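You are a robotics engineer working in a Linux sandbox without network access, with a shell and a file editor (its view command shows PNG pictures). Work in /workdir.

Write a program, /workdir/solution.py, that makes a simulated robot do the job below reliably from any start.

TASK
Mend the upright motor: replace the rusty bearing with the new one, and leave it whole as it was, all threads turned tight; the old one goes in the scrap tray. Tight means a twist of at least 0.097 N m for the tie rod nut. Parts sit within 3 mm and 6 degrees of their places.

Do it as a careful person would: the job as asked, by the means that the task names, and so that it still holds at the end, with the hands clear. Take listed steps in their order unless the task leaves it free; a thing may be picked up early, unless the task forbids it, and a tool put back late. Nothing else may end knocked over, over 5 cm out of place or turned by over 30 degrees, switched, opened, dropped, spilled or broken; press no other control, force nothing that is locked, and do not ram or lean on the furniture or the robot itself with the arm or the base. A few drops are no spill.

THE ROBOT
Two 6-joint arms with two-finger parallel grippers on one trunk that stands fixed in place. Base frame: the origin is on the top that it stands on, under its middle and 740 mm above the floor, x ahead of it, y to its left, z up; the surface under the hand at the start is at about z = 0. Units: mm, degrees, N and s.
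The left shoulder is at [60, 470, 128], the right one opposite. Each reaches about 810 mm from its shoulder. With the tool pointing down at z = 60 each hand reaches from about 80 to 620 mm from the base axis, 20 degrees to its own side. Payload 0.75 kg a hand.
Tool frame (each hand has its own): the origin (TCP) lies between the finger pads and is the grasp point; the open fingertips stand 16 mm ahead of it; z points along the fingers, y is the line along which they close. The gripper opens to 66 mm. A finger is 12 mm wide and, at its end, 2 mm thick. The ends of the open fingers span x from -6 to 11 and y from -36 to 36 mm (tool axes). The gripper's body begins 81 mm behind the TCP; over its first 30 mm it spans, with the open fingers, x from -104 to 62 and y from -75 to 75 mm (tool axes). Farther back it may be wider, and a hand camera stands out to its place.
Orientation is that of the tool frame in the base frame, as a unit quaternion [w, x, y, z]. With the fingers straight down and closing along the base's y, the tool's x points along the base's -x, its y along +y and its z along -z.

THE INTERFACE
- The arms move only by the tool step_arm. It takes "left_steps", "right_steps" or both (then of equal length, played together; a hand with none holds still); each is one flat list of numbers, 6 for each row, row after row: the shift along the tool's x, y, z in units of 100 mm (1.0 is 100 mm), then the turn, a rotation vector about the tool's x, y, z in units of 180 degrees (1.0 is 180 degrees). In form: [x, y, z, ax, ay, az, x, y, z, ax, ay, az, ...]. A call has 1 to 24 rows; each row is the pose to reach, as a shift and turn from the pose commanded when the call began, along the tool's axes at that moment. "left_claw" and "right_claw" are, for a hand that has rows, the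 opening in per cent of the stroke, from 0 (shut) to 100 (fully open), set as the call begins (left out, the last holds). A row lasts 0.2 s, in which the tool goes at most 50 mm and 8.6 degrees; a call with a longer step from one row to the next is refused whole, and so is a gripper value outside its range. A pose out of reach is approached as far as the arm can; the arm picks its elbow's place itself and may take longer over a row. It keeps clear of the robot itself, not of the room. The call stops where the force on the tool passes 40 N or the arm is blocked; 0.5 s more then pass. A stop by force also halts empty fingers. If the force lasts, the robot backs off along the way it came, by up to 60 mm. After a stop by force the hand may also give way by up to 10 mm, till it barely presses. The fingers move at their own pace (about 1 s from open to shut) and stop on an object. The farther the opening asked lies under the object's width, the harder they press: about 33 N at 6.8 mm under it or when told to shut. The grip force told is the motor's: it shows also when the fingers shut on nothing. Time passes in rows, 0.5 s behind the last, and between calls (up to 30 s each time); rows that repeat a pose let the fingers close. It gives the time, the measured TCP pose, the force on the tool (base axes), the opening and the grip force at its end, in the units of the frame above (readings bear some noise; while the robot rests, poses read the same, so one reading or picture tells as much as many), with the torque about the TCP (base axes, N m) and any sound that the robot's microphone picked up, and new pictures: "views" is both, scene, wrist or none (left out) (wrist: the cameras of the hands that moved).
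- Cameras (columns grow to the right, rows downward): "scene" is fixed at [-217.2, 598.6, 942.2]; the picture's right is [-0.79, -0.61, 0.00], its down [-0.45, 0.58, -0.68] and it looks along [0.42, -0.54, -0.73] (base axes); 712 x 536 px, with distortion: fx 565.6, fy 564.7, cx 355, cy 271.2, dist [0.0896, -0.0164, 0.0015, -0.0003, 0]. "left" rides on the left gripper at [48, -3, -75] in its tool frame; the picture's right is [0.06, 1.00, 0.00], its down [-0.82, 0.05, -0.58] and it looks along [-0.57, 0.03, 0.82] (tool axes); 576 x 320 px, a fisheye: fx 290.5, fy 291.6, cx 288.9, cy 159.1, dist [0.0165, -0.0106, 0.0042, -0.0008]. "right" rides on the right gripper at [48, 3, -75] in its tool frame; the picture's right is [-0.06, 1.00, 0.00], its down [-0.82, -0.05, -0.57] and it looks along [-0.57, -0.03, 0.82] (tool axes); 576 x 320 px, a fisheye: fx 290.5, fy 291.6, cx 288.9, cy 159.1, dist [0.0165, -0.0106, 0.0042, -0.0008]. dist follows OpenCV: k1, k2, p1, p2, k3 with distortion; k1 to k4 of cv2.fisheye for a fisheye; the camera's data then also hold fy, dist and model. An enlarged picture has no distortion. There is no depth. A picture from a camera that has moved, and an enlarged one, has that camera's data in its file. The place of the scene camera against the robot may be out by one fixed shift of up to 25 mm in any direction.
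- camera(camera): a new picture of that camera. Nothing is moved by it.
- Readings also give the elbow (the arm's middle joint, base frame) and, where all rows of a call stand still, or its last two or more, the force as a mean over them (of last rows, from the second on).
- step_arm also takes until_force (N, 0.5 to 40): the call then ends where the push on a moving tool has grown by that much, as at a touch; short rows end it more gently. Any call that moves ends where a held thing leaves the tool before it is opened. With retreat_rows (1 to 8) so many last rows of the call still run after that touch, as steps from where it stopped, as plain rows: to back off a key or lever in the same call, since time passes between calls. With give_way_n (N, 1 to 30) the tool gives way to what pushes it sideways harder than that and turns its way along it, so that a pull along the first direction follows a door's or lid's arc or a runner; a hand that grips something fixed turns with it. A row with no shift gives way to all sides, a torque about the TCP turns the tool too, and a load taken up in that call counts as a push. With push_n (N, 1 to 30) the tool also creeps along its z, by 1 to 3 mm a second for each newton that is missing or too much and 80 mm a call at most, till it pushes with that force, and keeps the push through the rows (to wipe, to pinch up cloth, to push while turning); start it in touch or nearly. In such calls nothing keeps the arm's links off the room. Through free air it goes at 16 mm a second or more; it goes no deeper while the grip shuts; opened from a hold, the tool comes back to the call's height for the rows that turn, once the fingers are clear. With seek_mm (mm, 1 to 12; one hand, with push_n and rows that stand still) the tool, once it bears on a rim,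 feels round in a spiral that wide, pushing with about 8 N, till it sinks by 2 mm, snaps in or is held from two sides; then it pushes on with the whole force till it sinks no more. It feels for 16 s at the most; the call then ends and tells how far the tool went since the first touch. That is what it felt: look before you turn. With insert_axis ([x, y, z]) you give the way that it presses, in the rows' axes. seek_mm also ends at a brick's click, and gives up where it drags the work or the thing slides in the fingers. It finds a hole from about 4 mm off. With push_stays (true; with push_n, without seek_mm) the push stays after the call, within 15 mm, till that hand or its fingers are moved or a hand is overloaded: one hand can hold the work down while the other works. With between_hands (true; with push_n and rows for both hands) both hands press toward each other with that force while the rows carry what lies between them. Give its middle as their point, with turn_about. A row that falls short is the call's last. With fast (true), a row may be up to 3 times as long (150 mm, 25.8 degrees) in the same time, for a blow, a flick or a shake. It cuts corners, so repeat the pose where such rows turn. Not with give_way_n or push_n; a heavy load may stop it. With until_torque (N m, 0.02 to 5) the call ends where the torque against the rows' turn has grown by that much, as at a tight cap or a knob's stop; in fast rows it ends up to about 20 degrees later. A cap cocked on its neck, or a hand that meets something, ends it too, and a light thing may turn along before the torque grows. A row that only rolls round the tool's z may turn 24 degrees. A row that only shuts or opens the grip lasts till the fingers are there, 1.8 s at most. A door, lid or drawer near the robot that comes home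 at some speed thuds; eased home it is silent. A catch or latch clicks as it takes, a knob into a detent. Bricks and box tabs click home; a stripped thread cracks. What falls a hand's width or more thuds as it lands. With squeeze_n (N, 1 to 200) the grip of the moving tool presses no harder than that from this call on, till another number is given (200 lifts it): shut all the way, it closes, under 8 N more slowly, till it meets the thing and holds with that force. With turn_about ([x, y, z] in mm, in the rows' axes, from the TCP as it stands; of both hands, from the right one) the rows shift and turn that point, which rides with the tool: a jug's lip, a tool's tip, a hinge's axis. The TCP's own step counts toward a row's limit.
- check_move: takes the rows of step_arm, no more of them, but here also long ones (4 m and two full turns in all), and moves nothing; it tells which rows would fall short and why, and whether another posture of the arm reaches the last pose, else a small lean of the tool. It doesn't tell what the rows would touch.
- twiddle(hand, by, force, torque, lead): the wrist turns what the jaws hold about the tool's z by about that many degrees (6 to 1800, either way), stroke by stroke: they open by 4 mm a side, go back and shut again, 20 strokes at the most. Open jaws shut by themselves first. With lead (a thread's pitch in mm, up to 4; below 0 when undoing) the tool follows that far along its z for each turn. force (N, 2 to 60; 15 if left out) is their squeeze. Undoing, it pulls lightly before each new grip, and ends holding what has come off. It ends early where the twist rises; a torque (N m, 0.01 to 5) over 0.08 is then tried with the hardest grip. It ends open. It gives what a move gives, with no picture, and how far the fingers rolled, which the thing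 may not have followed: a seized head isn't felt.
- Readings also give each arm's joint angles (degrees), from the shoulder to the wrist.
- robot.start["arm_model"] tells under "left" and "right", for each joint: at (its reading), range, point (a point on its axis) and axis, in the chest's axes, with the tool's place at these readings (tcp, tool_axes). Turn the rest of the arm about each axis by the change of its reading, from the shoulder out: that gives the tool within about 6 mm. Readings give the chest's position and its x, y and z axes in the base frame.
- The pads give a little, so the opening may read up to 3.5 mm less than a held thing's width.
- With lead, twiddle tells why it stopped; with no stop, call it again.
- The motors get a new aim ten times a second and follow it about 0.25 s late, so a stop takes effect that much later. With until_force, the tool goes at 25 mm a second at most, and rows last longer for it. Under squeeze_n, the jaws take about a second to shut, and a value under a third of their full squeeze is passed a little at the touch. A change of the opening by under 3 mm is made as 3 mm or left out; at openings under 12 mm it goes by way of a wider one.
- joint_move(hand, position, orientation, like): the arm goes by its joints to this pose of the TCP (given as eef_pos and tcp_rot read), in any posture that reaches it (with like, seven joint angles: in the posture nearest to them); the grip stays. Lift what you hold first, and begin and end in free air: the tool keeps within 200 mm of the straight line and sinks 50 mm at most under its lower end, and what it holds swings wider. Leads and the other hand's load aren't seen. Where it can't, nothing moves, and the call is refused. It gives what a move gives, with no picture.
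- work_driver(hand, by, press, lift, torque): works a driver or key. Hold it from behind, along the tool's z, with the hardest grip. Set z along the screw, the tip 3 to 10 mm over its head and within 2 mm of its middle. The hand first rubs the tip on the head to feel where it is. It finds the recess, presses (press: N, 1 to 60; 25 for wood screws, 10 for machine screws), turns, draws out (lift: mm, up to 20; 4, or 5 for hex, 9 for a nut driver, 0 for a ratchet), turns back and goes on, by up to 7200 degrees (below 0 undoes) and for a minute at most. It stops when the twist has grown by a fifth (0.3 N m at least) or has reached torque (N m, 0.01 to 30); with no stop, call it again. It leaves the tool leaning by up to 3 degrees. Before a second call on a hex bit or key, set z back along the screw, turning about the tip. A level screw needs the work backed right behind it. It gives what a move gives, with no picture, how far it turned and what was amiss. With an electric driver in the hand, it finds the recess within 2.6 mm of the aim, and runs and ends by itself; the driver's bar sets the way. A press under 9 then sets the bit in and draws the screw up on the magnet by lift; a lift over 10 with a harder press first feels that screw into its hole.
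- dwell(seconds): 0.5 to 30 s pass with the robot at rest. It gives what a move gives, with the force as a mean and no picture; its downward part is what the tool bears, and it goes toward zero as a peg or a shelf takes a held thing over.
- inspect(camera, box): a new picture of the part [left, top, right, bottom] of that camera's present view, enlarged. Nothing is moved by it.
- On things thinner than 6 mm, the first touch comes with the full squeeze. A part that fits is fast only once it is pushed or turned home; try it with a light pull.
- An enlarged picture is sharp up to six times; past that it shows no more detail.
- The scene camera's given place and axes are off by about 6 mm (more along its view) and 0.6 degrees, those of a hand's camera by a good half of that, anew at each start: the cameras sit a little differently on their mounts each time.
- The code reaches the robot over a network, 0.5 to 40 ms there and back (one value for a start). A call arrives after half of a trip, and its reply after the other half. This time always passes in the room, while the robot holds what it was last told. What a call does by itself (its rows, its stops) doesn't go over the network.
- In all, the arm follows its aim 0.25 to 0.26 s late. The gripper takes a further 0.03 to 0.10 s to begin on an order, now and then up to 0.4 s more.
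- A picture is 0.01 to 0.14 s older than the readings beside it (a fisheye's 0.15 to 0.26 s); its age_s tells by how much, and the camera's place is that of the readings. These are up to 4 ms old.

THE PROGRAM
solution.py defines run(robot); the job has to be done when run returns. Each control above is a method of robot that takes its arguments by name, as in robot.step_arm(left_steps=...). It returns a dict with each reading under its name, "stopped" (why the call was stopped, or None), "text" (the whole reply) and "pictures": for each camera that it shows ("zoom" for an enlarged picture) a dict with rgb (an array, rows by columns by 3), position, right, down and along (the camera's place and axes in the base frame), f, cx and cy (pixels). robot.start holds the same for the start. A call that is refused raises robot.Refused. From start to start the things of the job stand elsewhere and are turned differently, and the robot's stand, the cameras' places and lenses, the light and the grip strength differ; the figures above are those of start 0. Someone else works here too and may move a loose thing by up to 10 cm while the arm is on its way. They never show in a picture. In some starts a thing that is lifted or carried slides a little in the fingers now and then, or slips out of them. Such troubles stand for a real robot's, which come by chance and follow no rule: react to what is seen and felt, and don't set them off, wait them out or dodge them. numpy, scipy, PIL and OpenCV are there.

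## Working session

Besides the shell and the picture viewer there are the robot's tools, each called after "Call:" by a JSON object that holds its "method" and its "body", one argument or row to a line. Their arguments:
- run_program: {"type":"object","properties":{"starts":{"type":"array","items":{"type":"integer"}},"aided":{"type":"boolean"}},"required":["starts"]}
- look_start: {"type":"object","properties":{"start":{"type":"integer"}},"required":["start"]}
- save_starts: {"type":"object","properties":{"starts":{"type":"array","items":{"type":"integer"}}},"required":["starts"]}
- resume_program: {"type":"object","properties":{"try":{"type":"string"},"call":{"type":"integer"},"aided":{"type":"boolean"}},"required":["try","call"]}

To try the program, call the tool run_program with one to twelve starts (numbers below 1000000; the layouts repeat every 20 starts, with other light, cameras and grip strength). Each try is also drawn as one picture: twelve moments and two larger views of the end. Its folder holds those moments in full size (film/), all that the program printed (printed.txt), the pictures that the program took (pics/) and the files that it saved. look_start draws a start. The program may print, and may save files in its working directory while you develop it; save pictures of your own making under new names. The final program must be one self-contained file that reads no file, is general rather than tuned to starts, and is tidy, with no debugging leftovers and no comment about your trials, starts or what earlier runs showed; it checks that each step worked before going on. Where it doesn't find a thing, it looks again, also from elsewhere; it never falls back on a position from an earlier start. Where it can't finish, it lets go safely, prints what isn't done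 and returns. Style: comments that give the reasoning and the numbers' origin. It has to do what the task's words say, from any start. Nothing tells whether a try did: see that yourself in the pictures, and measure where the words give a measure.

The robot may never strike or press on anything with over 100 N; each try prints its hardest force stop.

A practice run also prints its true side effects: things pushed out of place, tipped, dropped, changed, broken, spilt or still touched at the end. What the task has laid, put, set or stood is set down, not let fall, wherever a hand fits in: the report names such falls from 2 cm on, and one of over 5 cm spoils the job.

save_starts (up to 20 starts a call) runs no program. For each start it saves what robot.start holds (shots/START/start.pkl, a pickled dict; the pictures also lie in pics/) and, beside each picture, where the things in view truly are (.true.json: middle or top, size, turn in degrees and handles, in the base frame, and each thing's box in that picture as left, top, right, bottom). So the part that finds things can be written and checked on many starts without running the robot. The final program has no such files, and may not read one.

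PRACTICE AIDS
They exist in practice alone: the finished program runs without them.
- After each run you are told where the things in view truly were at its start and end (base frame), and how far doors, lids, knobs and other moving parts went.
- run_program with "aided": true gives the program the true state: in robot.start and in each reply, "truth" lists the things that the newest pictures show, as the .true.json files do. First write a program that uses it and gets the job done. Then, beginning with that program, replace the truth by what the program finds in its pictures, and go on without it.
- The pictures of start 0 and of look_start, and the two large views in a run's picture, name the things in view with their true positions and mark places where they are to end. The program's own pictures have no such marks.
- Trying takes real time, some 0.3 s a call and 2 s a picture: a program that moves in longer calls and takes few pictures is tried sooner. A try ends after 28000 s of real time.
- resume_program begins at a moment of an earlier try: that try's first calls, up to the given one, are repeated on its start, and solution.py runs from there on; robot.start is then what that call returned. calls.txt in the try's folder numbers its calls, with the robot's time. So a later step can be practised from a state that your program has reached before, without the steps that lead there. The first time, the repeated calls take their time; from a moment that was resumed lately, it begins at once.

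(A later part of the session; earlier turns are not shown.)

View /workdir/runs/031_start7/film.png

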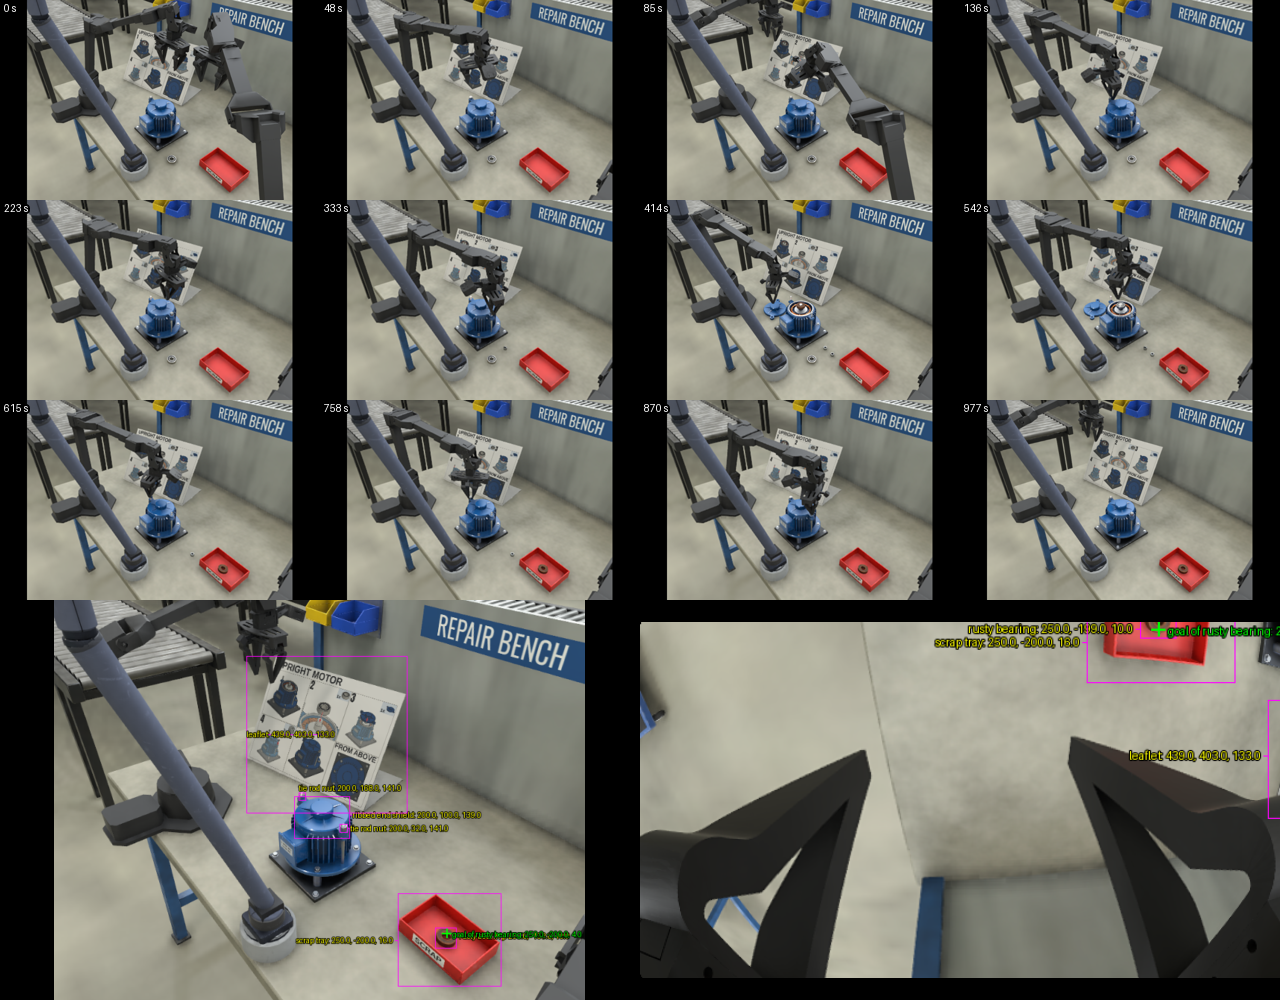

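```bash
cd /workdir; du -sh runs; ls runs/031_start7 | head -5; sed -n '/==== STEP 8/,$p' runs/031_start7/log.txt | cut -c1-260 | head -150
```

```text
3.6G	runs
calls.txt
ck_105.6_129.pkl
ck_239.2_208.pkl
ck_373.7_209.pkl
ck_415.0_192.pkl
==== STEP 8 put the new bearing on #302 wall 871 18:21:41
> take(new bearing, [<[199.1 103.7 135. ] y0.2 t0.0>..24])  #302
 > find(new bearing)  #302
 travel(right, <[148.1 -58.6  62.2] y150.0 t16.0>) -> None q[ 70.   16.4 102.5  17.4  59.9  87.8] lag[ 0.15 -0.25  0.02  0.44 -0.09 -0.33] F[1. 1. 3.] w52.5 tip[147.2 -56.7  48.1] (2c 0.1s)
  match(., [132.  -49.3   0. ], [3..5], None) -> fit(0.00/0 <[132.  -49.3  -0. ] y0.0 t0.0> d[-0. -0. -0.  0. -0.  0.]) new bearing v071 (0c 0.2s)
  > spot(right, new bearing, [132.  -49.3   0. ])  #306
   candidates(., [   2.  -179.3], [262.   80.7]) -> [[107.3 -96.9   0. ]..5] [107. -97.] [207. -80.] [166.  40.] [ 209. -130.] [ 228. -156.] v072 (0c 0.0s)
   match(., [107.3 -96.9   0. ], [2..5]) -> fit(0.47/93 <[108.7 -96.8  -0.1] y-0.0 t0.4> d[ 1.4  0.1 -0.1  0.3 -0.3 -0. ]) new bearing v073 (0c 0.2s)
  < spot -> fit(0.47/93 <[108.7 -96.8  -0.1] y-0.0 t0.4> d[ 1.4  0.1 -0.1  0.3 -0.3 -0. ])  (2c 0.2s)
 check(right, new bearing) -> True <[108.7 -96.8   0. ] y-0.0 t0.0> (4c 0.4s)
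 > find(new bearing)  #308
 travel(right, <[127.3 -96.8  62.2] y180.0 t16.0>) -> None q[ 71.7  14.4 106.   15.8  66.4  61.1] lag[ 0.18 -1.6   0.2   0.21  0.12 -0.7 ] F[ 2.  8. -2.] w52.5 tip[122.8 -96.1  46.2] (1c 0.0s)
  match(., [108.7 -96.8   0. ], [3..5], None) -> fit(0.46/96 <[108.9 -96.8  -0.2] y0.0 t0.7> d[ 0.1 -0.  -0.2 -0.1 -0.7  0. ]) new bearing v074 (0c 0.1s)
 check(right, new bearing) -> True <[108.9 -96.8   0. ] y-0.0 t0.0> (2c 0.2s)
 settle(<[115.1 -96.8  18.9] y180.0 t16.0>) -> True gap[ 0.08  0.09  1.41  0.03  0.22 -0.5 ] (2c 0.0s)
 > lift(right, new bearing)  #315
  shift([ 0.  0. 25.]) -> None q[ 73.3  16.4 109.8  16.8  61.9  60.9] lag[ 0.15 -1.45 -1.25 -0.24  0.38  0.47] F[-0. -1. -5.] w33.9 tip[ 107.5 -104.8   16.3] foot<[ 105.6 -104.7   14.3] y0.3 t1.7> (1c 0.0s)
  check_hold(right) -> None v075 0.47 held [ 1.32 -0.22 18.82] [  1.3 -15.8   0.1] d[-0.1  0.  -0.  -1.4 -0.   0. ] q[ 73.3  16.4 109.7  16.8  62.   60.9] lag[ 0.14 -1.44 -1.19 -0.21  0.33  0.51] F[0] w33.9 tip[ 107.6 -104.6   16.6] foot<[ 105.5 -104.9   14.3]
< take -> right  (16c 1.1s)
> insert(right)  #318
 > carry(right, [<[199.1 103.7 135. ] y0.2 t0.0>..24], 27.00)  #318
  travel(right, <[202.1  98.1 179.8] y120.5 t15.8>) -> None q[ 72.2  43.7  33.2  10.4  92.2 129.8] lag[-0.35 -0.87 -0.65 -0.04 -0.46  0.26] F[ -6. -16.  -6.] w33.9 tip[198.8 101.  165. ] foot<[197.6 102.7 162.6] y-59.5 t0.3> (1c 0.0s)
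 < carry -> <[199.1 103.7 135. ] y-59.8 t0.0>  (1c 0.1s)
 fix(right) -> fit(0.55/287 <[199.3 103.8   0.1] y0.2 t0.1> d[-0.2 -0.4  0.1  0.1 -0.1 -0. ]) v076 trim[ 0.22  0.21  0.04 -0.07  0.   -0.06] (2c 0.3s)
 check_hold(right) -> None v077 0.54 held [ 1.46  0.05 17.82] [ -0.5 -16.4  -0.1] d[ 0.1 -0.   1.   0.4 -1.8  0. ] q[ 72.2  43.9  32.9  10.4  92.3 129.9] lag[-0.3  -0.99 -0.37 -0.08 -0.55  0.14] F[0] w33.9 tip[199.3 101.5 165.2] foot<[198.4 103.2 163.8] y-59.6
 settle(<[202.4  98.2 167.7] y120.0 t16.4>, [ 1.5  0.1 17.8]) -> True gap[ 0.19  0.22  0.42 -0.05  0.01 -0.12] (12c 0.0s)
 lower(<[202.4  98.2 160.7] y120.0 t16.4>, [ 1.5  0.1 17.8]) -> None q[ 71.5  43.5  37.7  12.   88.8 129. ] lag[ 0.05 -1.25  0.18  0.14 -0.27  0.32] F[0. 1. 1.] w33.9 tip[200.6 101.9 144.4] foot<[199.7 103.5 143.1] y-59.8 t0.3> (2c 0.0s)
 check_hold(right) -> None v078 0.55 held [ 1.47  0.05 17.8 ] [ -0.4 -16.3  -0.1] d[ 0.  -0.1 -0.1  0.   0.2 -0. ] q[ 71.5  43.5  37.7  12.   88.8 129. ] lag[ 0.05 -1.25  0.16  0.14 -0.28  0.32] F[0] w33.9 tip[200.6 101.8 144.3] foot<[199.7 103.4 143. ] y-59.8
 lower(<[202.3  98.2 151.7] y120.1 t16.3>, [ 1.5  0.1 17.8]) -> None q[ 71.2  41.1  43.7  12.9  83.8 127.7] lag[ 0.33  0.12  0.3  -0.2   0.37  0.46] F[ 4.  9. 14.] w33.9 tip[200.4 102.4 138. ] foot<[199.5 104.1 136.7] y-59.9 t1.6> (9c 0.0s)
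 > release(right)  #348
 fix(right) -> fit(0.58/579 <[199.3 103.    0. ] y0.2 t0.3> d[-0.6  0.7 -0.  -0.3 -0.2 -0. ]) v079 trim[ 0.48 -0.05 -0.07  0.17  0.15 -0.04] (2c 0.4s)
 match(., [199.1 103.7 137. ], [0.30..5], None) -> fit(0.61/126 <[199.4 103.5 136.7] y0.0 t0.3> d[ 0.3 -0.2 -0.3 -0.3 -0.1  0. ]) new bearing v080 (0c 0.2s)
check(right, new bearing) -> True <[199.4 103.5 136.7] y-59.9 t0.0> (3c 0.6s)
> press(new bearing)  #354
  travel(right, <[ 285.  -437.2  310. ] y180.0 t0.0>) -> None q[  7.7 -22.4  96.5  -0.7 106.2   4.6] lag[-0.39  0.14 -0.84 -0.01  0.04 -0.38] F[-3. -0. -4.] w65.7 tip[ 285.  -436.9  295.9] (2c 0.1s)
 travel(left, <[200.9 100.9 208.7] y120.1 t0.0>) -> None q[67.7  6.8 84.3  3.9 87.7  6.5] lag[ 0.16 -1.68  0.28  0.1  -0.48 -0.29] F[ 4. -9.  3.] w51.6 tip[202.1 101.4 194.2] (4c 0.2s)
 fix(left) -> fit(0.65/571 <[199.7 103.8  -0.2] y0.2 t0.4> d[-1.4  0.4 -0.4 -0.1 -0.4 -0. ]) v081 trim[ 0.44 -0.02  0.36 -0.01 -0.01 -0.02] (2c 0.4s)
 settle(<[200.9 100.9 167.7] y120.1 t0.0>) -> True gap[-0.19 -0.09 -1.23  0.53 -0.05 -0.2 ] (0c 0.0s)
   CALL 362 step_arm {'until_force': 30} -> heard: snap / stopped in row 13 (left hand): the force on the tool changed by as much as was asked; the commanded pose now lies on the row's line, as far along as the tool got
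 shift([ -0.  -0. -60.]) -> stopped in row 13 (left hand): the force on the tool changed q[68.3  5.9 94.6  3.4 75.9  6.6] lag[ 0.11 -0.94 -0.48  0.03 -0.02 -0.06] F[-2.  3. -0.] w19.5 tip[201.2 101.2 146.9] (1c 0.0s)
< press -> left  (9c 0.7s)
 fix(left) -> fit(0.62/540 <[199.3 103.2  -0.3] y0.1 t0.2> d[-0.3  0.5 -0.5 -0.2 -0.1 -0.1]) v082 trim[ 0.63 -0.25  0.68  0.17  0.1   0.04] (2c 0.5s)
 match(., [199.1 103.7 136.7], [0.30..5], None) -> fit(0.61/139 <[199.5 103.7 136. ] y0.0 t0.1> d[ 0.4 -0.  -0.7  0.1 -0.1 -0. ]) new bearing v083 (0c 0.2s)
check(left, new bearing) -> True <[199.5 103.7 136. ] y-59.9 t0.0> (3c 0.7s)
   TRUE ribbed end shield [194.0, 297.0, 14.0] [156.0, 112.0, 28.0] yaw -135.0 tilt 0
   TRUE new bearing [200.0, 100.0, 141.0] [35.0, 35.0, 11.0] yaw -7.0 tilt 0
   TRUE tie rod nut [213.0, -42.0, 6.0] [15.0, 13.0, 11.0] yaw -60.0 tilt 0
   TRUE tie rod nut [212.0, -82.0, 6.0] [15.0, 13.0, 11.0] yaw 15.0 tilt 0
   TRUE rusty bearing [250.0, -199.0, 10.0] [35.0, 35.0, 11.0] yaw 164.0 tilt 0
CHECKPOINT 9 call 368 t 544.6
==== STEP 9 put the end shield on #368 wall 1010 18:24:00
> take(end shield, [<[199.1 103.7 125. ] y0.2 t0.0>])  #368
 > find(end shield)  #368
 travel(left, <[192.1 298.2  77.5] y135.2 t0.0>) -> None q[ 51.7 -19.2 139.6   3.6  58.3   4.7] lag[-0.16  0.07  0.06 -0.16 -0.22  0.28] F[ 0. -2.  3.] w65.7 tip[191.2 297.5  61.5] (2c 0.0s)
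  match(., [190.  300.3   0. ], [3..5], -44.81) -> fit(0.62/280 <[190.6 300.8  -0.9] y-44.7 t0.6> d[ 0.7  0.4 -0.9  0.3  0.5  0.1]) end shield v084 (0c 0.2s)
 check(left, end shield) -> True <[190.6 300.8   0. ] y-44.7 t0.0> (2c 0.2s)
 settle(<[192.7 298.7  32.5] y135.3 t0.0>) -> True gap[-0.55 -0.37  0.28 -0.16  0.01 -0.47] (0c 0.0s)
 > lift(left, end shield)  #374
  shift([ 0.  0. 25.]) -> None q[ 51.3 -15.7 143.1   3.   52.8   5.8] lag[-0.28 -0.77 -1.19 -0.01  0.26 -0.04] F[ 1.  0. -7.] w46.5 tip[189.2 306.   33.2] foot<[187.  307.7  18. ] y-44.4 t1.4> (1c 0.0s)
  check_hold(left) -> None v085 0.60 held [ 2.44 -0.22 32.07] [ 0.1 -0.   0.5] d[ 0.2 -0.  -0.6  0.2  0.2 -0.1] q[ 51.3 -15.7 143.    3.   52.8   5.8] lag[-0.29 -0.78 -1.14 -0.01  0.23 -0.04] F[0] w46.5 tip[189.3 305.8  33.4] foot<[187.2 307.7  17.4] y-44.5 t1
< take -> left  (9c 0.4s)
> insert(left)  #377
 > carry(left, [<[199.1 103.7 125. ] y0.2 t0.0>], 39.00)  #377
  travel(left, <[201.5 103.8 196.1] y-179.3 t0.1>) -> None q[67.7  6.3 87.8  3.9 84.9 66.4] lag[ 0.27 -0.32 -1.4   0.01  0.15  0.57] F[-3.  8. -6.] w46.5 tip[200.8 105.4 178.9] foot<[198.3 105.3 162.8] y-0.1 t0.2> (1c 0.0s)
 < carry -> <[199.1 103.7 125. ] y0.2 t0.0>  (1c 0.0s)
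 check_hold(left) -> None v086 0.67 held [ 2.41 -0.22 32.07] [ 0.2 -0.1  0.5] d[ 0.4 -1.2  0.1 -0.2 -0.   0.1] q[67.7  6.5 87.6  4.  84.9 66.4] lag[ 0.28 -0.48 -1.17 -0.03  0.2   0.52] F[0] w46.5 tip[201.1 104.2 179. ] foot<[198.7 104.  162.9] y-0.1 t0.1> (2c 
 settle(<[201.5 103.8 185.1] y-179.3 t0.2>, [ 2.4 -0.2 32.1]) -> True gap[-0.08  0.28  0.48 -0.08 -0.05  0.49] (3c 0.0s)
 lower(<[201.5 103.8 178.1] y-179.3 t0.2>, [ 2.4 -0.2 32.1]) -> None q[67.7  6.8 90.6  3.9 81.3 66.6] lag[-0.12 -1.4  -0.5   0.01  0.25  0.33] F[ 3. -8. -0.] w46.5 tip[201.4 103.6 161.2] foot<[199.  103.3 145.1] y0.2 t0.2> (4c 0.0s)
 check_hold(left) -> None v087 0.68 held [ 2.43 -0.22 32.07] [ 0.1 -0.   0.5] d[-0.   0.1 -0.1  0.1  0.1 -0. ] q[67.7  6.8 90.6  3.9 81.3 66.6] lag[-0.11 -1.4  -0.53  0.01  0.24  0.34] F[0] w46.5 tip[201.4 103.7 161.1] foot<[199.  103.4 145. ] y0.1 t0.2> (2c 0
 lower(<[201.5 103.8 157.1] y-179.3 t0.1>, [ 2.4 -0.2 32.1]) -> None q[67.8  6.8 94.6  3.9 76.4 66.6] lag[-0.18 -0.58  0.1  -0.22 -0.32  0.47] F[ 2. -4.  8.] w46.5 tip[201.  103.7 140.9] foot<[198.6 103.2 124.8] y0.1 t1.1> (6c 0.0s)
 > release(left)  #396
 fix(left) -> fit(0.61/314 <[199.  103.4   0.3] y0.3 t0.1> d[ 0.2  0.   0.4 -0.1  0.1  0.1]) v088 trim[-0.61  0.33 -0.06 -0.02 -0.53 -0.15] (2c 0.4s)
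 match(., [199.1 103.7 124.9], [0.30..5], 0.06) -> fit(0.61/274 <[199.1 103.7 124.9] y0.2 t0.1> d[ 0.   0.1 -0.1  0.   0.1  0.2]) end shield v089 (0c 0.2s)
check(left, end shield) -> True <[199.1 103.7 124.9] y0.2 t0.0> (3c 0.6s)
   TRUE ribbed end shield [200.0, 100.0, 139.0] [156.0, 112.0, 28.0] yaw -90.0 tilt 0
   TRUE new bearing [200.0, 100.0, 141.0] [35.0, 35.0, 11.0] yaw -7.0 tilt 0
   TRUE tie rod nut [213.0, -42.0, 6.0] [15.0, 13.0, 11.0] yaw -60.0 tilt 0
   TRUE tie rod nut [212.0, -82.0, 6.0] [15.0, 13.0, 11.0] yaw 15.0 tilt 0
   TRUE rusty bearing [250.0, -199.0, 10.0] [35.0, 35.0, 11.0] yaw 164.0 tilt 0
CHECKPOINT 10 call 404 t 584.8
==== STEP 10 screw the first nut tight #404 wall 1085 18:25:15
> find(first nut)  #404
> take(first nut, [<[198.8 171.7 143.5] y0.2 t0.0>..6])  #404
 > find(first nut)  #404
 travel(left, <[207.9 -42.7  64.8] y59.9 t4.0>) -> None q[ 73.8  42.2  55.6   0.6  83.3 -47.9] lag[ 0.23 -0.92  0.08  0.02 -0.18  0.67] F[ 1. -6.  2.] w25.5 tip[210.9 -42.1  49.8] (2c 0.1s)
  match(., [209.8 -39.3   0.6], [3..5], None) -> fit(0.54/50 <[210.8 -39.1   0.2] y0.4 t0.4> d[ 0.9  0.2 -0.3 -0.4  0.   0.4]) first nut v090 (0c 0.2s)
 check(left, first nut) -> True <[210.8 -39.1   0.2] y0.4 t0.0> (2c 0.2s)
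 settle(<[210.4 -39.9  19.5] y60.4 t4.0>) -> True gap[ 0.77  0.1  -0.68  0.25  0.14 -0.64] (1c 0.0s)
 > lift(left, first nut)  #411
  shift([ 0.  0. 25.]) -> None q[ 73.8  43.7  59.8   0.2  79.4 -46.2] lag[-0.12 -1.91 -1.07  0.05  0.08 -0.12] F[-0.  2. -4.] w12.0 tip[210.1 -34.6  14.2] foot<[210.2 -34.3  10.1] y0.6 t1.8> (1c 0.0s)
  check_hold(left) -> None v091 0.50 held [-0.65  0.17 19.77] [   4.7   -3.2 -120.4] d[-0.  -0.7  0.6 -1.1 -0.3  1. ] q[ 73.8  43.7  59.8   0.3  79.3 -46.2] lag[-0.1  -1.88 -1.04  0.01  0.09 -0.1 ] F[0] w12.0 tip[210.2 -34.8  14.6] foot<[210.2 -35.2  10.7] y1.
< take -> left  (10c 0.5s)
> insert(left)  #414
 > carry(left, [<[198.8 171.7 143.5] y0.2 t0.0>..6], 20.50)  #414
  travel(left, <[199.3 170.8 183.8] y119.7 t4.7>) -> None q[ 64.1  -2.2 100.8   4.2  84.3   1.3] lag[-0.28 -0.23 -0.22 -0.03  0.07  0.28] F[ 0. -2.  3.] w12.0 tip[196.9 169.8 167.3] foot<[197.2 169.6 163.5] y59.6 t0.3> (1c 0.1s)
 < carry -> <[198.8 171.7 143.5] y60.2 t0.0>  (1c 0.1s)
 fix(left) -> fit(0.60/318 <[198.1 103.9  -0.4] y0.1 t0.3> d[-0.  -0.8  0.1  0.2  0.2 -0.1]) v092 trim[ 0.23  0.32  0.08 -0.23 -0.12  0.05] (2c 0.4s)
 check_hold(left) -> None v093 0.52 held [-0.71  0.16 19.86] [   4.6   -2.9 -120.4] d[ 0.  -0.1 -0.1  0.1  0.2  0. ] q[ 64.1  -2.2 100.8   4.   84.3   1.3] lag[-0.28 -0.23 -0.29  0.15  0.09  0.3 ] F[0] w12.0 tip[197.8 170.7 167.1] foot<[198.1 170.4 163.2] y59.
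 settle(<[199.2 170.9 172.9] y119.7 t4.5>, [-0.7  0.2 19.9]) -> True gap[ 0.06 -0.13  1.42 -0.19 -0.39 -0.01] (2c 0.0s)
 lower(<[199.2 170.9 165.9] y119.7 t4.5>, [-0.7  0.2 19.9]) -> None q[ 63.6  -1.3 103.3   4.3  81.7   1.2] lag[-0.19 -0.49 -0.24  0.05 -0.02  0.52] F[-1.  0.  0.] w12.0 tip[198.8 172.3 149.2] foot<[199.1 172.  145.3] y60.1 t0.4> (2c 0.0s)
 check_hold(left) -> None v094 0.58 held [-0.71  0.18 19.86] [   4.5   -3.1 -120.5] d[-0.   0.  -0.3  0.1 -0.1  0.1] q[ 63.6  -1.3 103.3   4.3  81.6   1.2] lag[-0.19 -0.51 -0.27  0.05  0.    0.52] F[0] w12.0 tip[198.8 172.3 148.9] foot<[199.1 172.  145. ] y60.
 lower(<[199.2 170.9 163.4] y119.6 t4.5>, [-0.7  0.2 19.9]) -> None q[ 63.5  -1.2 103.6   4.4  81.1   1.3] lag[-0.09 -0.4  -0.02 -0.03 -0.26  0.41] F[ 1. -2.  5.] w12.0 tip[198.8 172.  146.9] foot<[199.1 171.8 143. ] y60.4 t0.4> (2c 0.0s)
 > release(left)  #427
wrench(first nut) -> [left, <[199.2 171.8 161.9] y120.4 t0.0>]  (0c 0.0s)
travel(left, <[199.2 171.8 191.9] y120.4 t0.0>) -> None q[ 63.7  -5.1 102.8   3.4  81.5   2.4] lag[ 0.42 -0.48 -0.29  0.05 -0.01  0.44] F[ 1. -1.  2.] w26.1 tip[201.7 172.9 173.3] (1c 0.0s)
 travel(left, <[199.2 171.8 191.9] y-119.6 t0.0>) -> None q[ 63.9  -5.3 102.7   3.6  81.4 122.7] lag[ 0.51 -1.05 -0.64 -0.08  0.07  0.56] F[ 3. -2.  0.] w26.1 tip[200.4 171.9 175.3] (1c 0.0s)
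  fix(left) -> fit(0.56/170 <[199.5 102.8   0.4] y0.4 t0.2> d[ 0.1 -0.1  0.3 -0.2 -0.1  0.1]) v095 trim[ 0.15  0.53 -0.08 -0.03 -0.04 -0.1 ] (2c 0.4s)
  match(., [198.8 171.7 142.9], [0.30..5], None) -> fit(0.62/58 <[198.9 172.3 143. ] y0.3 t0.4> d[  0.    0.6   0.   -0.    0.  -19.7]) first nut v096 (0c 0.2s)
 check(left, first nut) -> True <[198.9 172.3 143. ] y60.3 t0.0> (3c 0.6s)
 settle(<[198.9 172.3 162. ] y-119.7 t0.0>, [0, 0, 12.00]) -> True gap[-0.4   0.03  0.98 -0.05  0.28 -0.08] (3c 0.0s)
grip_nut(left, <[199.2 171.8 161.9] y120.4 t0.0>, first nut, -1) -> 290.18 q[ 64.2  -4.6 107.8   3.4  75.4 123. ] lag[-0.17 -0.28 -0.34 -0.02  0.09  0.17] F[ 0. -2.  5.] w12.0 tip[198.7 172.5 144.9] (9c 0.6s)
shift([-0. -0. -2.]) -> None q[ 64.2  -4.7 107.9   3.4  75.2 123. ] lag[-0.16 -0.1  -0.15 -0.04 -0.13  0.2 ] F[ 2. -4.  9.] w12.0 tip[198.7 172.5 144.9] (1c 0.0s)
turn_nut(left, first nut, -290.18) -> None tw -0.13 w 12.0 q6 -166.5 z 141.98 (1c 0.0s)
  fix(left) -> fit(0.57/149 <[198.9 104.1   0. ] y0.1 t0.1> d[-0.  -0.   0.1  0.1  0.  -0.1]) v097 trim[ 0.16  0.37 -0.19 -0.13 -0.07 -0.02] (2c 0.4s)
  match(., [198.8 171.7 142. ], [0.30..5], None) -> fit(0.64/60 <[198.8 172.3 142.1] y11.0 t0.3> d[-0.1  0.6  0.1  0.3 -0.1 11. ]) first nut v098 (0c 0.1s)
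 check(left, first nut) -> True <[198.8 172.3 142.1] y131.0 t0.0> (3c 0.5s)
 settle(<[198.8 172.3 161.1] y-109.0 t0.0>, [0, 0, 12.00]) -> True gap[ 0.07 -0.3   0.73  0.01  0.2   1.39] (0c 0.0s)
grip_nut(left, <[199.2 171.8 161.9] y120.4 t0.0>, first nut, -1) -> 299.54 q[ 64.3  -4.6 107.8   3.3  75.3 132.2] lag[ 0.1  -0.78 -0.55  0.09 -0.15  0.32] F[0. 1. 1.] w12.0 tip[199.  172.3 144.4] (5c 0.6s)
shift([-0. -0. -2.]) -> None q[ 64.3  -4.6 107.8   3.3  75.2 132.2] lag[ 0.1  -0.69 -0.27  0.09 -0.49  0.3 ] F[ 1. -3.  4.] w12.0 tip[199.  172.3 144.4] (1c 0.0s)
turn_nut(left, first nut, -299.54) -> None tw -0.11 w 12.0 q6 -166.5 z 141.03 (1c 0.0s)
  fix(left) -> fit(0.58/142 <[199.  103.4  -0.2] y0.3 t0.0> d[ 0.  -0.2 -0.2 -0.   0.   0.1]) v099 trim[ 0.22  0.61 -0.02 -0.12 -0.09 -0.07] (2c 0.3s)
  match(., [198.8 171.7 141. ], [0.30..5], None) -> fit(0.64/60 <[198.8 172.3 141. ] y11.9 t0.4> d[-0.1  0.6 -0.   0.2 -0.1 -8.1]) first nut v100 (0c 0.2s)
 check(left, first nut) -> True <[198.8 172.3 141. ] y-168.1 t0.0> (3c 0.5s)
 settle(<[198.8 172.3 160. ] y-108.1 t0.0>, [0, 0, 12.00]) -> True gap[-0.45 -0.04  0.26  0.24  0.44  1.06] (0c 0.0s)
grip_nut(left, <[199.2 171.8 161.9] y120.4 t0.0>, first nut, -1) -> 300.89 q[ 64.3  -4.7 108.    3.2  75.1 133.7] lag[ 0.12 -0.79 -0.6   0.11 -0.08  0.21] F[-2.  0. -0.] w12.0 tip[199.2 173.  144. ] (5c 0.5s)
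shift([-0. -0. -2.]) -> None q[ 64.3  -4.7 108.    3.2  75.  133.8] lag[ 0.09 -0.68 -0.33  0.15 -0.43  0.04] F[0. 0. 1.] w12.0 tip[199.2 172.9 144. ] (1c 0.0s)
turn_nut(left, first nut, -300.89) -> None tw -0.07 w 12.0 q6 -166.6 z 139.97 (1c 0.0s)
  fix(left) -> fit(0.57/146 <[199.1 103.8   0.1] y0.2 t0.1> d[ 0.2  0.4  0.  -0.1  0.1  0. ]) v101 trim[ 0.14  0.28 -0.01 -0.06 -0.14 -0.1 ] (2c 0.4s)
  match(., [198.8 171.7 140. ], [0.30..5], None) -> fit(0.64/60 <[198.8 172.4 140. ] y11.3 t0.5> d[-0.1  0.6 -0.   0.4  0.1 -8.7]) first nut v102 (0c 0.2s)
 check(left, first nut) -> True <[198.8 172.4 140. ] y-108.7 t0.0> (3c 0.5s)
 settle(<[198.8 172.4 159. ] y-108.7 t0.0>, [0, 0, 12.00]) -> True gap[ 0.57 -0.57 -0.48  0.04  0.32  0.64] (1c 0.0s)
grip_nut(left, <[199.2 171.8 161.9] y120.4 t0.0>, first nut, -1) -> 301.04 q[ 64.3  -4.7 108.2   3.1  74.9 133.7] lag[ 0.09 -0.77 -0.64  0.21 -0.14  0.32] F[ 0. -1.  0.] w12.0 tip[198.9 172.8 143.4] (6c 0.6s)
shift([-0. -0. -2.]) -> None q[ 64.3  -4.7 108.2   3.1  74.9 133.8] lag[ 0.09 -0.69 -0.34  0.22 -0.52  0.21] F[ 2. -1.  4.] w12.0 tip[198.9 172.8 143.4] (1c 0.0s)
turn_nut(left, first nut, -301.04) -> None tw -0.11 w 12.0 q6 -166.9 z 138.92 (1c 0.0s)
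  fix(left) -> fit(0.57/149 <[199.1 103.7  -0. ] y0.2 t0.0> d[ 0.1 -0.  -0.   0.   0.  -0. ]) v103 trim[ 0.1   0.29 -0.01 -0.07 -0.14 -0.09] (2c 0.3s)
  match(., [198.8 171.7 138.9], [0.30..5], None) -> fit(0.63/59 <[198.8 172.3 139.1] y11.2 t0.6> d[-0.1  0.6  0.2  0.5 -0.  -8.8]) first nut v104 (0c 0.2s)
 check(left, first nut) -> True <[198.8 172.3 139.1] y-48.8 t0.0> (3c 0.5s)
 settle(<[198.8 172.3 158.1] y-108.8 t0.0>, [0, 0, 12.00]) -> True gap[ 0.29 -0.25 -0.84  0.37  0.41  0.71] (1c 0.0s)
grip_nut(left, <[199.2 171.8 161.9] y120.4 t0.0>, first nut, -1) -> 300.79 q[ 64.3  -4.8 108.4   3.2  74.6 133.3] lag[ 0.18 -0.74 -0.6   0.03 -0.06  0.51] F[1. 2. 0.] w12.0 tip[199.  172.6 143. ] (6c 0.5s)
shift([-0. -0. -2.]) -> None q[ 64.3  -4.8 108.4   3.2  74.6 133.3] lag[ 0.18 -0.66 -0.29  0.04 -0.44  0.49] F[ 1. -2.  1.] w12.0 tip[199.  172.6 143. ] (1c 0.0s)
turn_nut(left, first nut, -300.79) -> None tw -0.08 w 12.0 q6 -166.5 z 138.04 (1c 0.0s)
  fix(left) -> fit(0.56/145 <[199.  103.6   0.2] y0.1 t0.0> d[-0.1  0.1  0.2 -0.  -0.  -0.1]) v105 trim[ 0.1   0.28 -0.14 -0.05 -0.14 -0.03] (2c 0.4s)
  match(., [198.8 171.7 138. ], [0.30..5], None) -> fit(0.66/62 <[198.7 172.4 137.9] y11.1 t0.7> d[ -0.1   0.6  -0.2   0.1  -0.2 -28.9]) first nut v106 (0c 0.2s)
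 check(left, first nut) -> True <[198.7 172.4 137.9] y11.1 t0.0> (3c 0.6s)
 settle(<[198.7 172.4 156.9] y-108.9 t0.0>, [0, 0, 12.00]) -> True gap[ 0.28 -0.4  -0.8  -0.14  0.02 -0.15] (1c 0.0s)
grip_nut(left, <[199.2 171.8 161.9] y120.4 t0.0>, first nut, -1) -> 301.24 q[ 64.1  -4.3 108.    3.5  75.1 133.7] lag[-0.15 -0.39 -0.89  0.16 -0.25  0.53] F[-2.  6. -1.] w12.0 tip[199.  172.7 141.7] (6c 0.6s)
shift([-0. -0. -2.]) -> None q[ 64.1  -4.3 108.    3.5  75.1 133.7] lag[-0.13 -0.32 -0.59  0.13 -0.61  0.52] F[-4.  5.  2.] w12.0 tip[198.9 172.6 141.6] (1c 0.0s)
turn_nut(left, first nut, -301.24) -> None tw -0.12 w 12.0 q6 -166.5 z 136.82 (1c 0.0s)
  fix(left) -> fit(0.57/136 <[199.1 103.8  -0.1] y0.3 t0.1> d[-0.  -0.2 -0.1  0.1  0.   0.1]) v107 trim[ 0.18  0.36 -0.11 -0.13 -0.15 -0.12] (2c 0.4s)
  match(., [198.8 171.7 136.8], [0.30..5], None) -> fit(0.65/61 <[198.7 172.3 136.9] y11.9 t0.5> d[-0.1  0.6  0.1  0.3 -0.1 -8.1]) first nut v108 (0c 0.2s)
```

```bash
cd /workdir; for k in 7 4 10 11 5; do echo "== $k"; grep -E "^turn_nut|STEP 1[01]|CALL" runs/031_start$k/log.txt | sed -n '/STEP 10/,$p' | awk '/turn_nut/{printf "%s:%s ", $4, $8; next}{print; }' | sed 's/)//g' | fold -w 220; echo; done
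```

```text
== 7
==== STEP 10 screw the first nut tight #404 wall 1085 18:25:15
-290.18:-0.13 -299.54:-0.11 -300.89:-0.07 -301.04:-0.11 -300.79:-0.08 -301.24:-0.12 -109.06:-0.13 -6:-0.12 -6:-0.09 -6:-0.12 -6:-0.10 -6:-0.11 -6:-0.04 -6:-0.11 -6:-0.13 -6:-0.12 -6:-0.13 -6:-0.10 -6:-0.11 -6:-0.10 -6:-0
.09 -6:-0.06 -6:-0.12 -6:-0.07 -6:-0.13 -6:-0.09 -6:-0.10 -6:-0.11 -6:-0.05 -6:-0.07 -6:-0.11 -6:-0.10 -6:-0.15 -3:-0.08 -6:-0.08 -6:-0.09 -6:-0.12 -6:-0.08 -6:-0.13 -6:-0.09 -0.00:0.11 -6:-0.11 -6:-0.09 -6:-0.09 -6:-0.0
9 -6:-0.09 -6:-0.10 -6:-0.14 -6:-0.10 -6:-0.13 -6:-0.15 -3:-0.12 -6:-0.17 -3:-0.19 -3:-0.18 -3:-0.16 -3:-0.25 -3:-0.30 -3:-0.33 -3:-0.29 -3:-0.33 ==== STEP 11 screw the second nut tight #587 wall 1460 18:31:31
-297.60:-0.09 -300.88:-0.11 -300.99:-0.09 -300.97:-0.09 -301.11:-0.14 -299.53:-0.09 -148.74:-0.11 -6:-0.09 -6:-0.13 -6:-0.13 -6:-0.15 -6:-0.10 -6:-0.15 -6:-0.10 -6:-0.13 -6:-0.11 -6:-0.11 -6:-0.13 -6:-0.14 -6:-0.11 -6:-0
.11 -6:-0.11 -6:-0.14 -6:-0.09 -6:-0.07 -6:-0.11 -6:-0.14 -6:-0.10 -6:-0.12 -6:-0.11 -6:-0.12 -6:-0.10 -0.00:0.08 -6:-0.09 -6:-0.11 -6:-0.07 -6:-0.10 -6:-0.06 -6:-0.14 -6:-0.09 -6:-0.14 -6:-0.12 -6:-0.12 -6:-0.20 -3:-0.1
8 -3:-0.21 -3:-0.27 -3:-0.27 -3:-0.26 -3:-0.37 -3:-0.36 
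== 4
==== STEP 10 screw the first nut tight #412 wall 1107 18:25:38
-303.19:-0.11 -300.00:-0.12 -300.32:-0.10 -301.51:-0.10 -300.83:-0.09 -301.31:-0.08 -201.90:-0.08 -6:-0.08 -6:-0.05 -6:-0.09 -6:-0.12 -6:-0.15 -3:-0.09 -6:-0.14 -6:-0.08 -6:-0.14 -6:-0.12 -6:-0.10 -6:-0.16 -3:-0.11 -6:-0
.10 -6:-0.07 -6:-0.08 -6:-0.08 -6:-0.11 -0.00:0.14 -6:-0.11 -6:-0.10 -6:-0.14 -6:-0.11 -6:-0.06 -6:-0.06 -6:-0.08 -6:-0.13 -6:-0.10 -6:-0.19 -3:-0.16 -3:-0.25 -3:-0.23 -3:-0.29 -3:-0.33 -3:-0.33 ==== STEP 11 screw the se
cond nut tight #570 wall 1444 18:31:15
-303.79:-0.07 -301.75:-0.11 -300.25:-0.13 -300.07:-0.09 -300.22:-0.07 -300.76:-0.13 -112.00:-0.09 -6:-0.08 -6:-0.13 -6:-0.13 -3:-0.13 -6:-0.10 -6:-0.11 -6:-0.14 -3:-0.11 -6:-0.09 -6:-0.10 -6:-0.08 -6:-0.14 -3:-0.13 -3:-0
.06 -6:-0.12 -6:-0.12 -6:-0.07 -6:-0.09 -6:-0.08 -6:-0.11 -6:-0.11 -6:-0.08 -6:-0.10 -6:-0.08 -6:-0.14 -3:-0.15 -3:-0.10 -6:-0.13 -3:-0.11 -6:-0.08 -6:-0.13 -3:-0.08 -6:-0.13 -3:-0.14 -3:-0.15 -3:-0.14 -3:-0.14 -0.00:0.0
6 -6:-0.12 -6:-0.07 -6:-0.09 -6:-0.13 -6:-0.10 -6:-0.10 -6:-0.09 -6:-0.13 -3:-0.09 -6:-0.16 -3:-0.11 -6:-0.09 -6:-0.12 -6:-0.16 -3:-0.22 -3:-0.20 -3:-0.23 -3:-0.27 -3:-0.31 
== 10
==== STEP 10 screw the first nut tight #432 wall 1201 18:25:53
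-289.59:-0.10 -300.64:-0.08 -300.90:-0.10 -299.85:-0.07 -301.22:-0.07 -299.70:-0.08 -151.08:-0.12 -6:-0.06 -6:-0.08 -6:-0.08 -6:-0.09 -6:-0.11 -6:-0.09 -6:-0.06 -6:-0.08 -6:-0.08 -6:-0.11 -6:-0.07 -6:-0.12 -6:-0.13 -6:-0
.09 -6:-0.12 -6:-0.10 -6:-0.11 -6:-0.09 -6:-0.12 -6:-0.13 -6:-0.11 -6:-0.10 -6:-0.09 -6:-0.09 -6:-0.06 -0.00:0.01 -6:-0.09 -6:-0.09 -6:-0.07 -6:-0.10 -6:-0.10 -6:-0.12 -6:-0.09 -6:-0.11 -6:-0.11 -6:-0.10 -6:-0.13 -6:-0.1
2 -6:-0.12 -6:-0.11 -6:-0.15 -3:-0.18 -3:-0.18 -3:-0.22 -3:-0.25 -3:-0.26 -3:-0.30 ==== STEP 11 screw the second nut tight #600 wall 1550 18:31:43
-297.85:-0.09 -301.32:-0.07 -301.70:-0.07 -300.34:-0.11 -300.30:-0.08 -301.94:-0.07 -204.05:-0.07 -6:-0.08 -6:-0.09 -6:-0.12 -6:-0.08 -6:-0.08 -6:-0.11 -6:-0.06 -6:-0.07 -6:-0.09 -6:-0.14 -3:-0.11 -6:-0.11 -6:-0.11 -6:-0
.11 -6:-0.12 -6:-0.10 -6:-0.10 -0.00:0.08 -6:-0.09 -6:-0.10 -6:-0.07 -6:-0.08 -6:-0.08 -6:-0.07 -6:-0.08 -6:-0.08 -6:-0.11 -6:-0.06 -6:-0.07 -6:-0.14 -3:-0.14 -3:-0.15 -3:-0.15 -3:-0.17 -3:-0.23 -3:-0.24 -3:-0.28 -3:-0.3
2 
== 11
==== STEP 10 screw the first nut tight #409 wall 1062 18:24:48
-297.12:-0.09 -301.61:-0.13 -300.71:-0.12 -300.83:-0.14 -299.65:-0.09 -300.59:-0.14 -211.81:-0.12 -6:-0.13 -6:-0.12 -6:-0.14 -3:-0.13 -6:-0.11 -6:-0.07 -6:-0.09 -6:-0.09 -6:-0.11 -6:-0.11 -6:-0.10 -6:-0.13 -6:-0.10 -6:-0
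.09 -6:-0.12 -0.00:0.04 -6:-0.13 -6:-0.12 -6:-0.10 -6:-0.11 -6:-0.10 -6:-0.08 -6:-0.12 -6:-0.13 -6:-0.07 -6:-0.09 -6:-0.15 -3:-0.15 -3:-0.13 -6:-0.24 -3:-0.28 -3:-0.27 ==== STEP 11 screw the second nut tight #580 wall 14
23 18:30:48
-275.78:-0.08 -299.43:-0.03 -300.84:-0.08 -300.18:-0.10 -300.62:-0.07 -300.73:-0.12 -185.83:-0.06 -6:-0.12 -6:-0.08 -6:-0.07 -6:-0.07 -6:-0.12 -6:-0.08 -6:-0.07 -6:-0.09 -6:-0.12 -6:-0.09 -6:-0.05 -6:-0.08 -6:-0.11 -6:-0
.09 -6:-0.10 -6:-0.09 -6:-0.08 -6:-0.14 -3:-0.08 -6:-0.11 -0.00:0.03 -6:-0.12 -6:-0.10 -6:-0.11 -6:-0.08 -6:-0.10 -6:-0.05 -6:-0.07 -6:-0.06 -6:-0.13 -3:-0.13 -6:-0.03 -6:-0.01 -6:-0.11 -6:-0.11 -6:-0.18 -3:-0.19 -3:-0.1
9 -3:-0.28 -3:-0.30 
== 5
==== STEP 10 screw the first nut tight #483 wall 1361 18:28:34
-289.57:-0.11 -300.23:-0.10 -300.99:-0.10 -300.64:-0.10 -300.46:-0.11 -301.10:-0.12 -177.81:-0.11 -6:-0.12 -6:-0.13 -6:-0.13 -6:-0.16 -3:-0.11 -6:-0.13 -6:-0.13 -6:-0.10 -6:-0.10 -6:-0.14 -6:-0.10 -6:-0.09 -6:-0.12 -6:-0
.08 -6:-0.13 -6:-0.09 -6:-0.10 -6:-0.07 -6:-0.11 -6:-0.12 -6:-0.09 -0.00:0.06 -6:-0.13 -6:-0.08 -6:-0.15 -3:-0.13 -6:-0.15 -3:-0.13 -6:-0.17 -3:-0.16 -3:-0.10 -6:-0.15 -3:-0.13 -6:-0.15 -3:-0.10 -6:-0.17 -3:-0.12 -6:-0.1
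6 -3:-0.17 -3:-0.20 -3:-0.25 -3:-0.23 -3:-0.24 -3:-0.36 ==== STEP 11 screw the second nut tight #653 wall 1682 18:33:55
   CALL 658 step_arm {'until_force': 25} -> left hand out of reach, approached as far as the arm can: row 5 (row 5: the arm would meet the robot's body; short by 6.0 mm and 0.0 degrees
-296.97:-0.11 -300.63:-0.15 -301.21:-0.12 -300.37:-0.11 -300.67:-0.09 -300.87:-0.10 -164.27:-0.13 -6:-0.10 -6:-0.13 -6:-0.12 -6:-0.11 -6:-0.11 -6:-0.13 -6:-0.08 -6:-0.13 -6:-0.08 -6:-0.09 -6:-0.06 -6:-0.14 -6:-0.13 -6:-0
.13 -6:-0.14 -6:-0.11 -6:-0.13 -6:-0.18 -6:-0.15 -6:-0.14 -6:-0.14 -6:-0.10 -6:-0.10 -0.00:0.08 -6:-0.13 -6:-0.12 -6:-0.12 -6:-0.14 -6:-0.13 -6:-0.13 -6:-0.14 -6:-0.10 -6:-0.15 -6:-0.14 -6:-0.18 -3:-0.21 -3:-0.23 -3:-0.2
5 -3:-0.31 -3:-0.32 -3:-0.38 
```

```bash
cd /workdir; grep -h "CALL" runs/031_start*/log.txt | sed 's/CALL [0-9]* //; s/row [0-9]*/row N/' | sort | uniq -c | sort -rn | cut -c1-300 | head -40
```

```text
     11    step_arm {} -> heard: pop
      6    step_arm {'until_force': 30} -> heard: snap / stopped in row N (left hand): the force on the tool changed by as much as was asked; the commanded pose now lies on the row's line, as far along as the tool got
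      2    step_arm {} -> stopped in row N (left hand): the held thing left the tool; the commanded pose is now the measured one
      2    step_arm {'until_force': 30} -> stopped in row N (right hand): the force on the tool changed by as much as was asked; the commanded pose now lies on the row's line, as far along as the tool got
      2    step_arm {'until_force': 30} -> heard: snap / stopped in row N (right hand): the force on the tool changed by as much as was asked; the commanded pose now lies on the row's line, as far along as the tool got
      2    step_arm {'until_force': 25} -> left hand out of reach, approached as far as the arm can: row N (row 3: the arm would meet the robot's body; short by 9.0 mm and 0.0 degrees)
      2    step_arm {'until_force': 25} -> left hand out of reach, approached as far as the arm can: row N (row 3: the arm would meet the robot's body; short by 5.0 mm and 0.0 degrees)
      1    step_arm {} -> stopped in row N (right hand): the held thing left the tool; the commanded pose is now the measured one
      1    step_arm {'until_force': 30} -> stopped in row N (left hand): the force on the tool changed by as much as was asked; the commanded pose now lies on the row's line, as far along as the tool got
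      1    step_arm {'until_force': 25} -> left hand out of reach, approached as far as the arm can: row N (row 5: the arm would meet the robot's body; short by 6.0 mm and 0.0 degrees)
      1    step_arm {'until_force': 25} -> left hand out of reach, approached as far as the arm can: row N (row 2: the arm would meet the robot's body; short by 11.0 mm and 0.0 degrees)
      1    step_arm {'until_force': 25} -> left hand out of reach, approached as far as the arm can: row N (row 1: the arm would meet the robot's body; short by 8.0 mm and 0.0 degrees)
      1    step_arm {'until_force': 25} -> left hand out of reach, approached as far as the arm can: row N (row 1: the arm would meet the robot's body; short by 11.0 mm and 0.0 degrees)
      1    step_arm {'until_force': 15} -> stopped in row N (left hand): the force on the tool changed by as much as was asked; the commanded pose now lies on the row's line, as far along as the tool got
      1    step_arm {'until_force': 15} -> left hand out of reach, approached as far as the arm can: row N (row 4: the arm would meet the robot's body; short by 4.0 mm and 0.0 degrees)
      1    step_arm {'until_force': 15} -> left hand out of reach, approached as far as the arm can: row N (row 3: the arm would meet the robot's body; short by 6.0 mm and 0.0 degrees)
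      1    step_arm {'until_force': 15} -> left hand out of reach, approached as far as the arm can: row N (row 2: the arm would meet the robot's body; short by 4.0 mm and 0.0 degrees)
      1    step_arm {'left_claw': 100.0} -> left hand out of reach, approached as far as the arm can: row N (row 12: the arm would meet the robot's body; short by 14.0 mm and 0.0 degrees)
```

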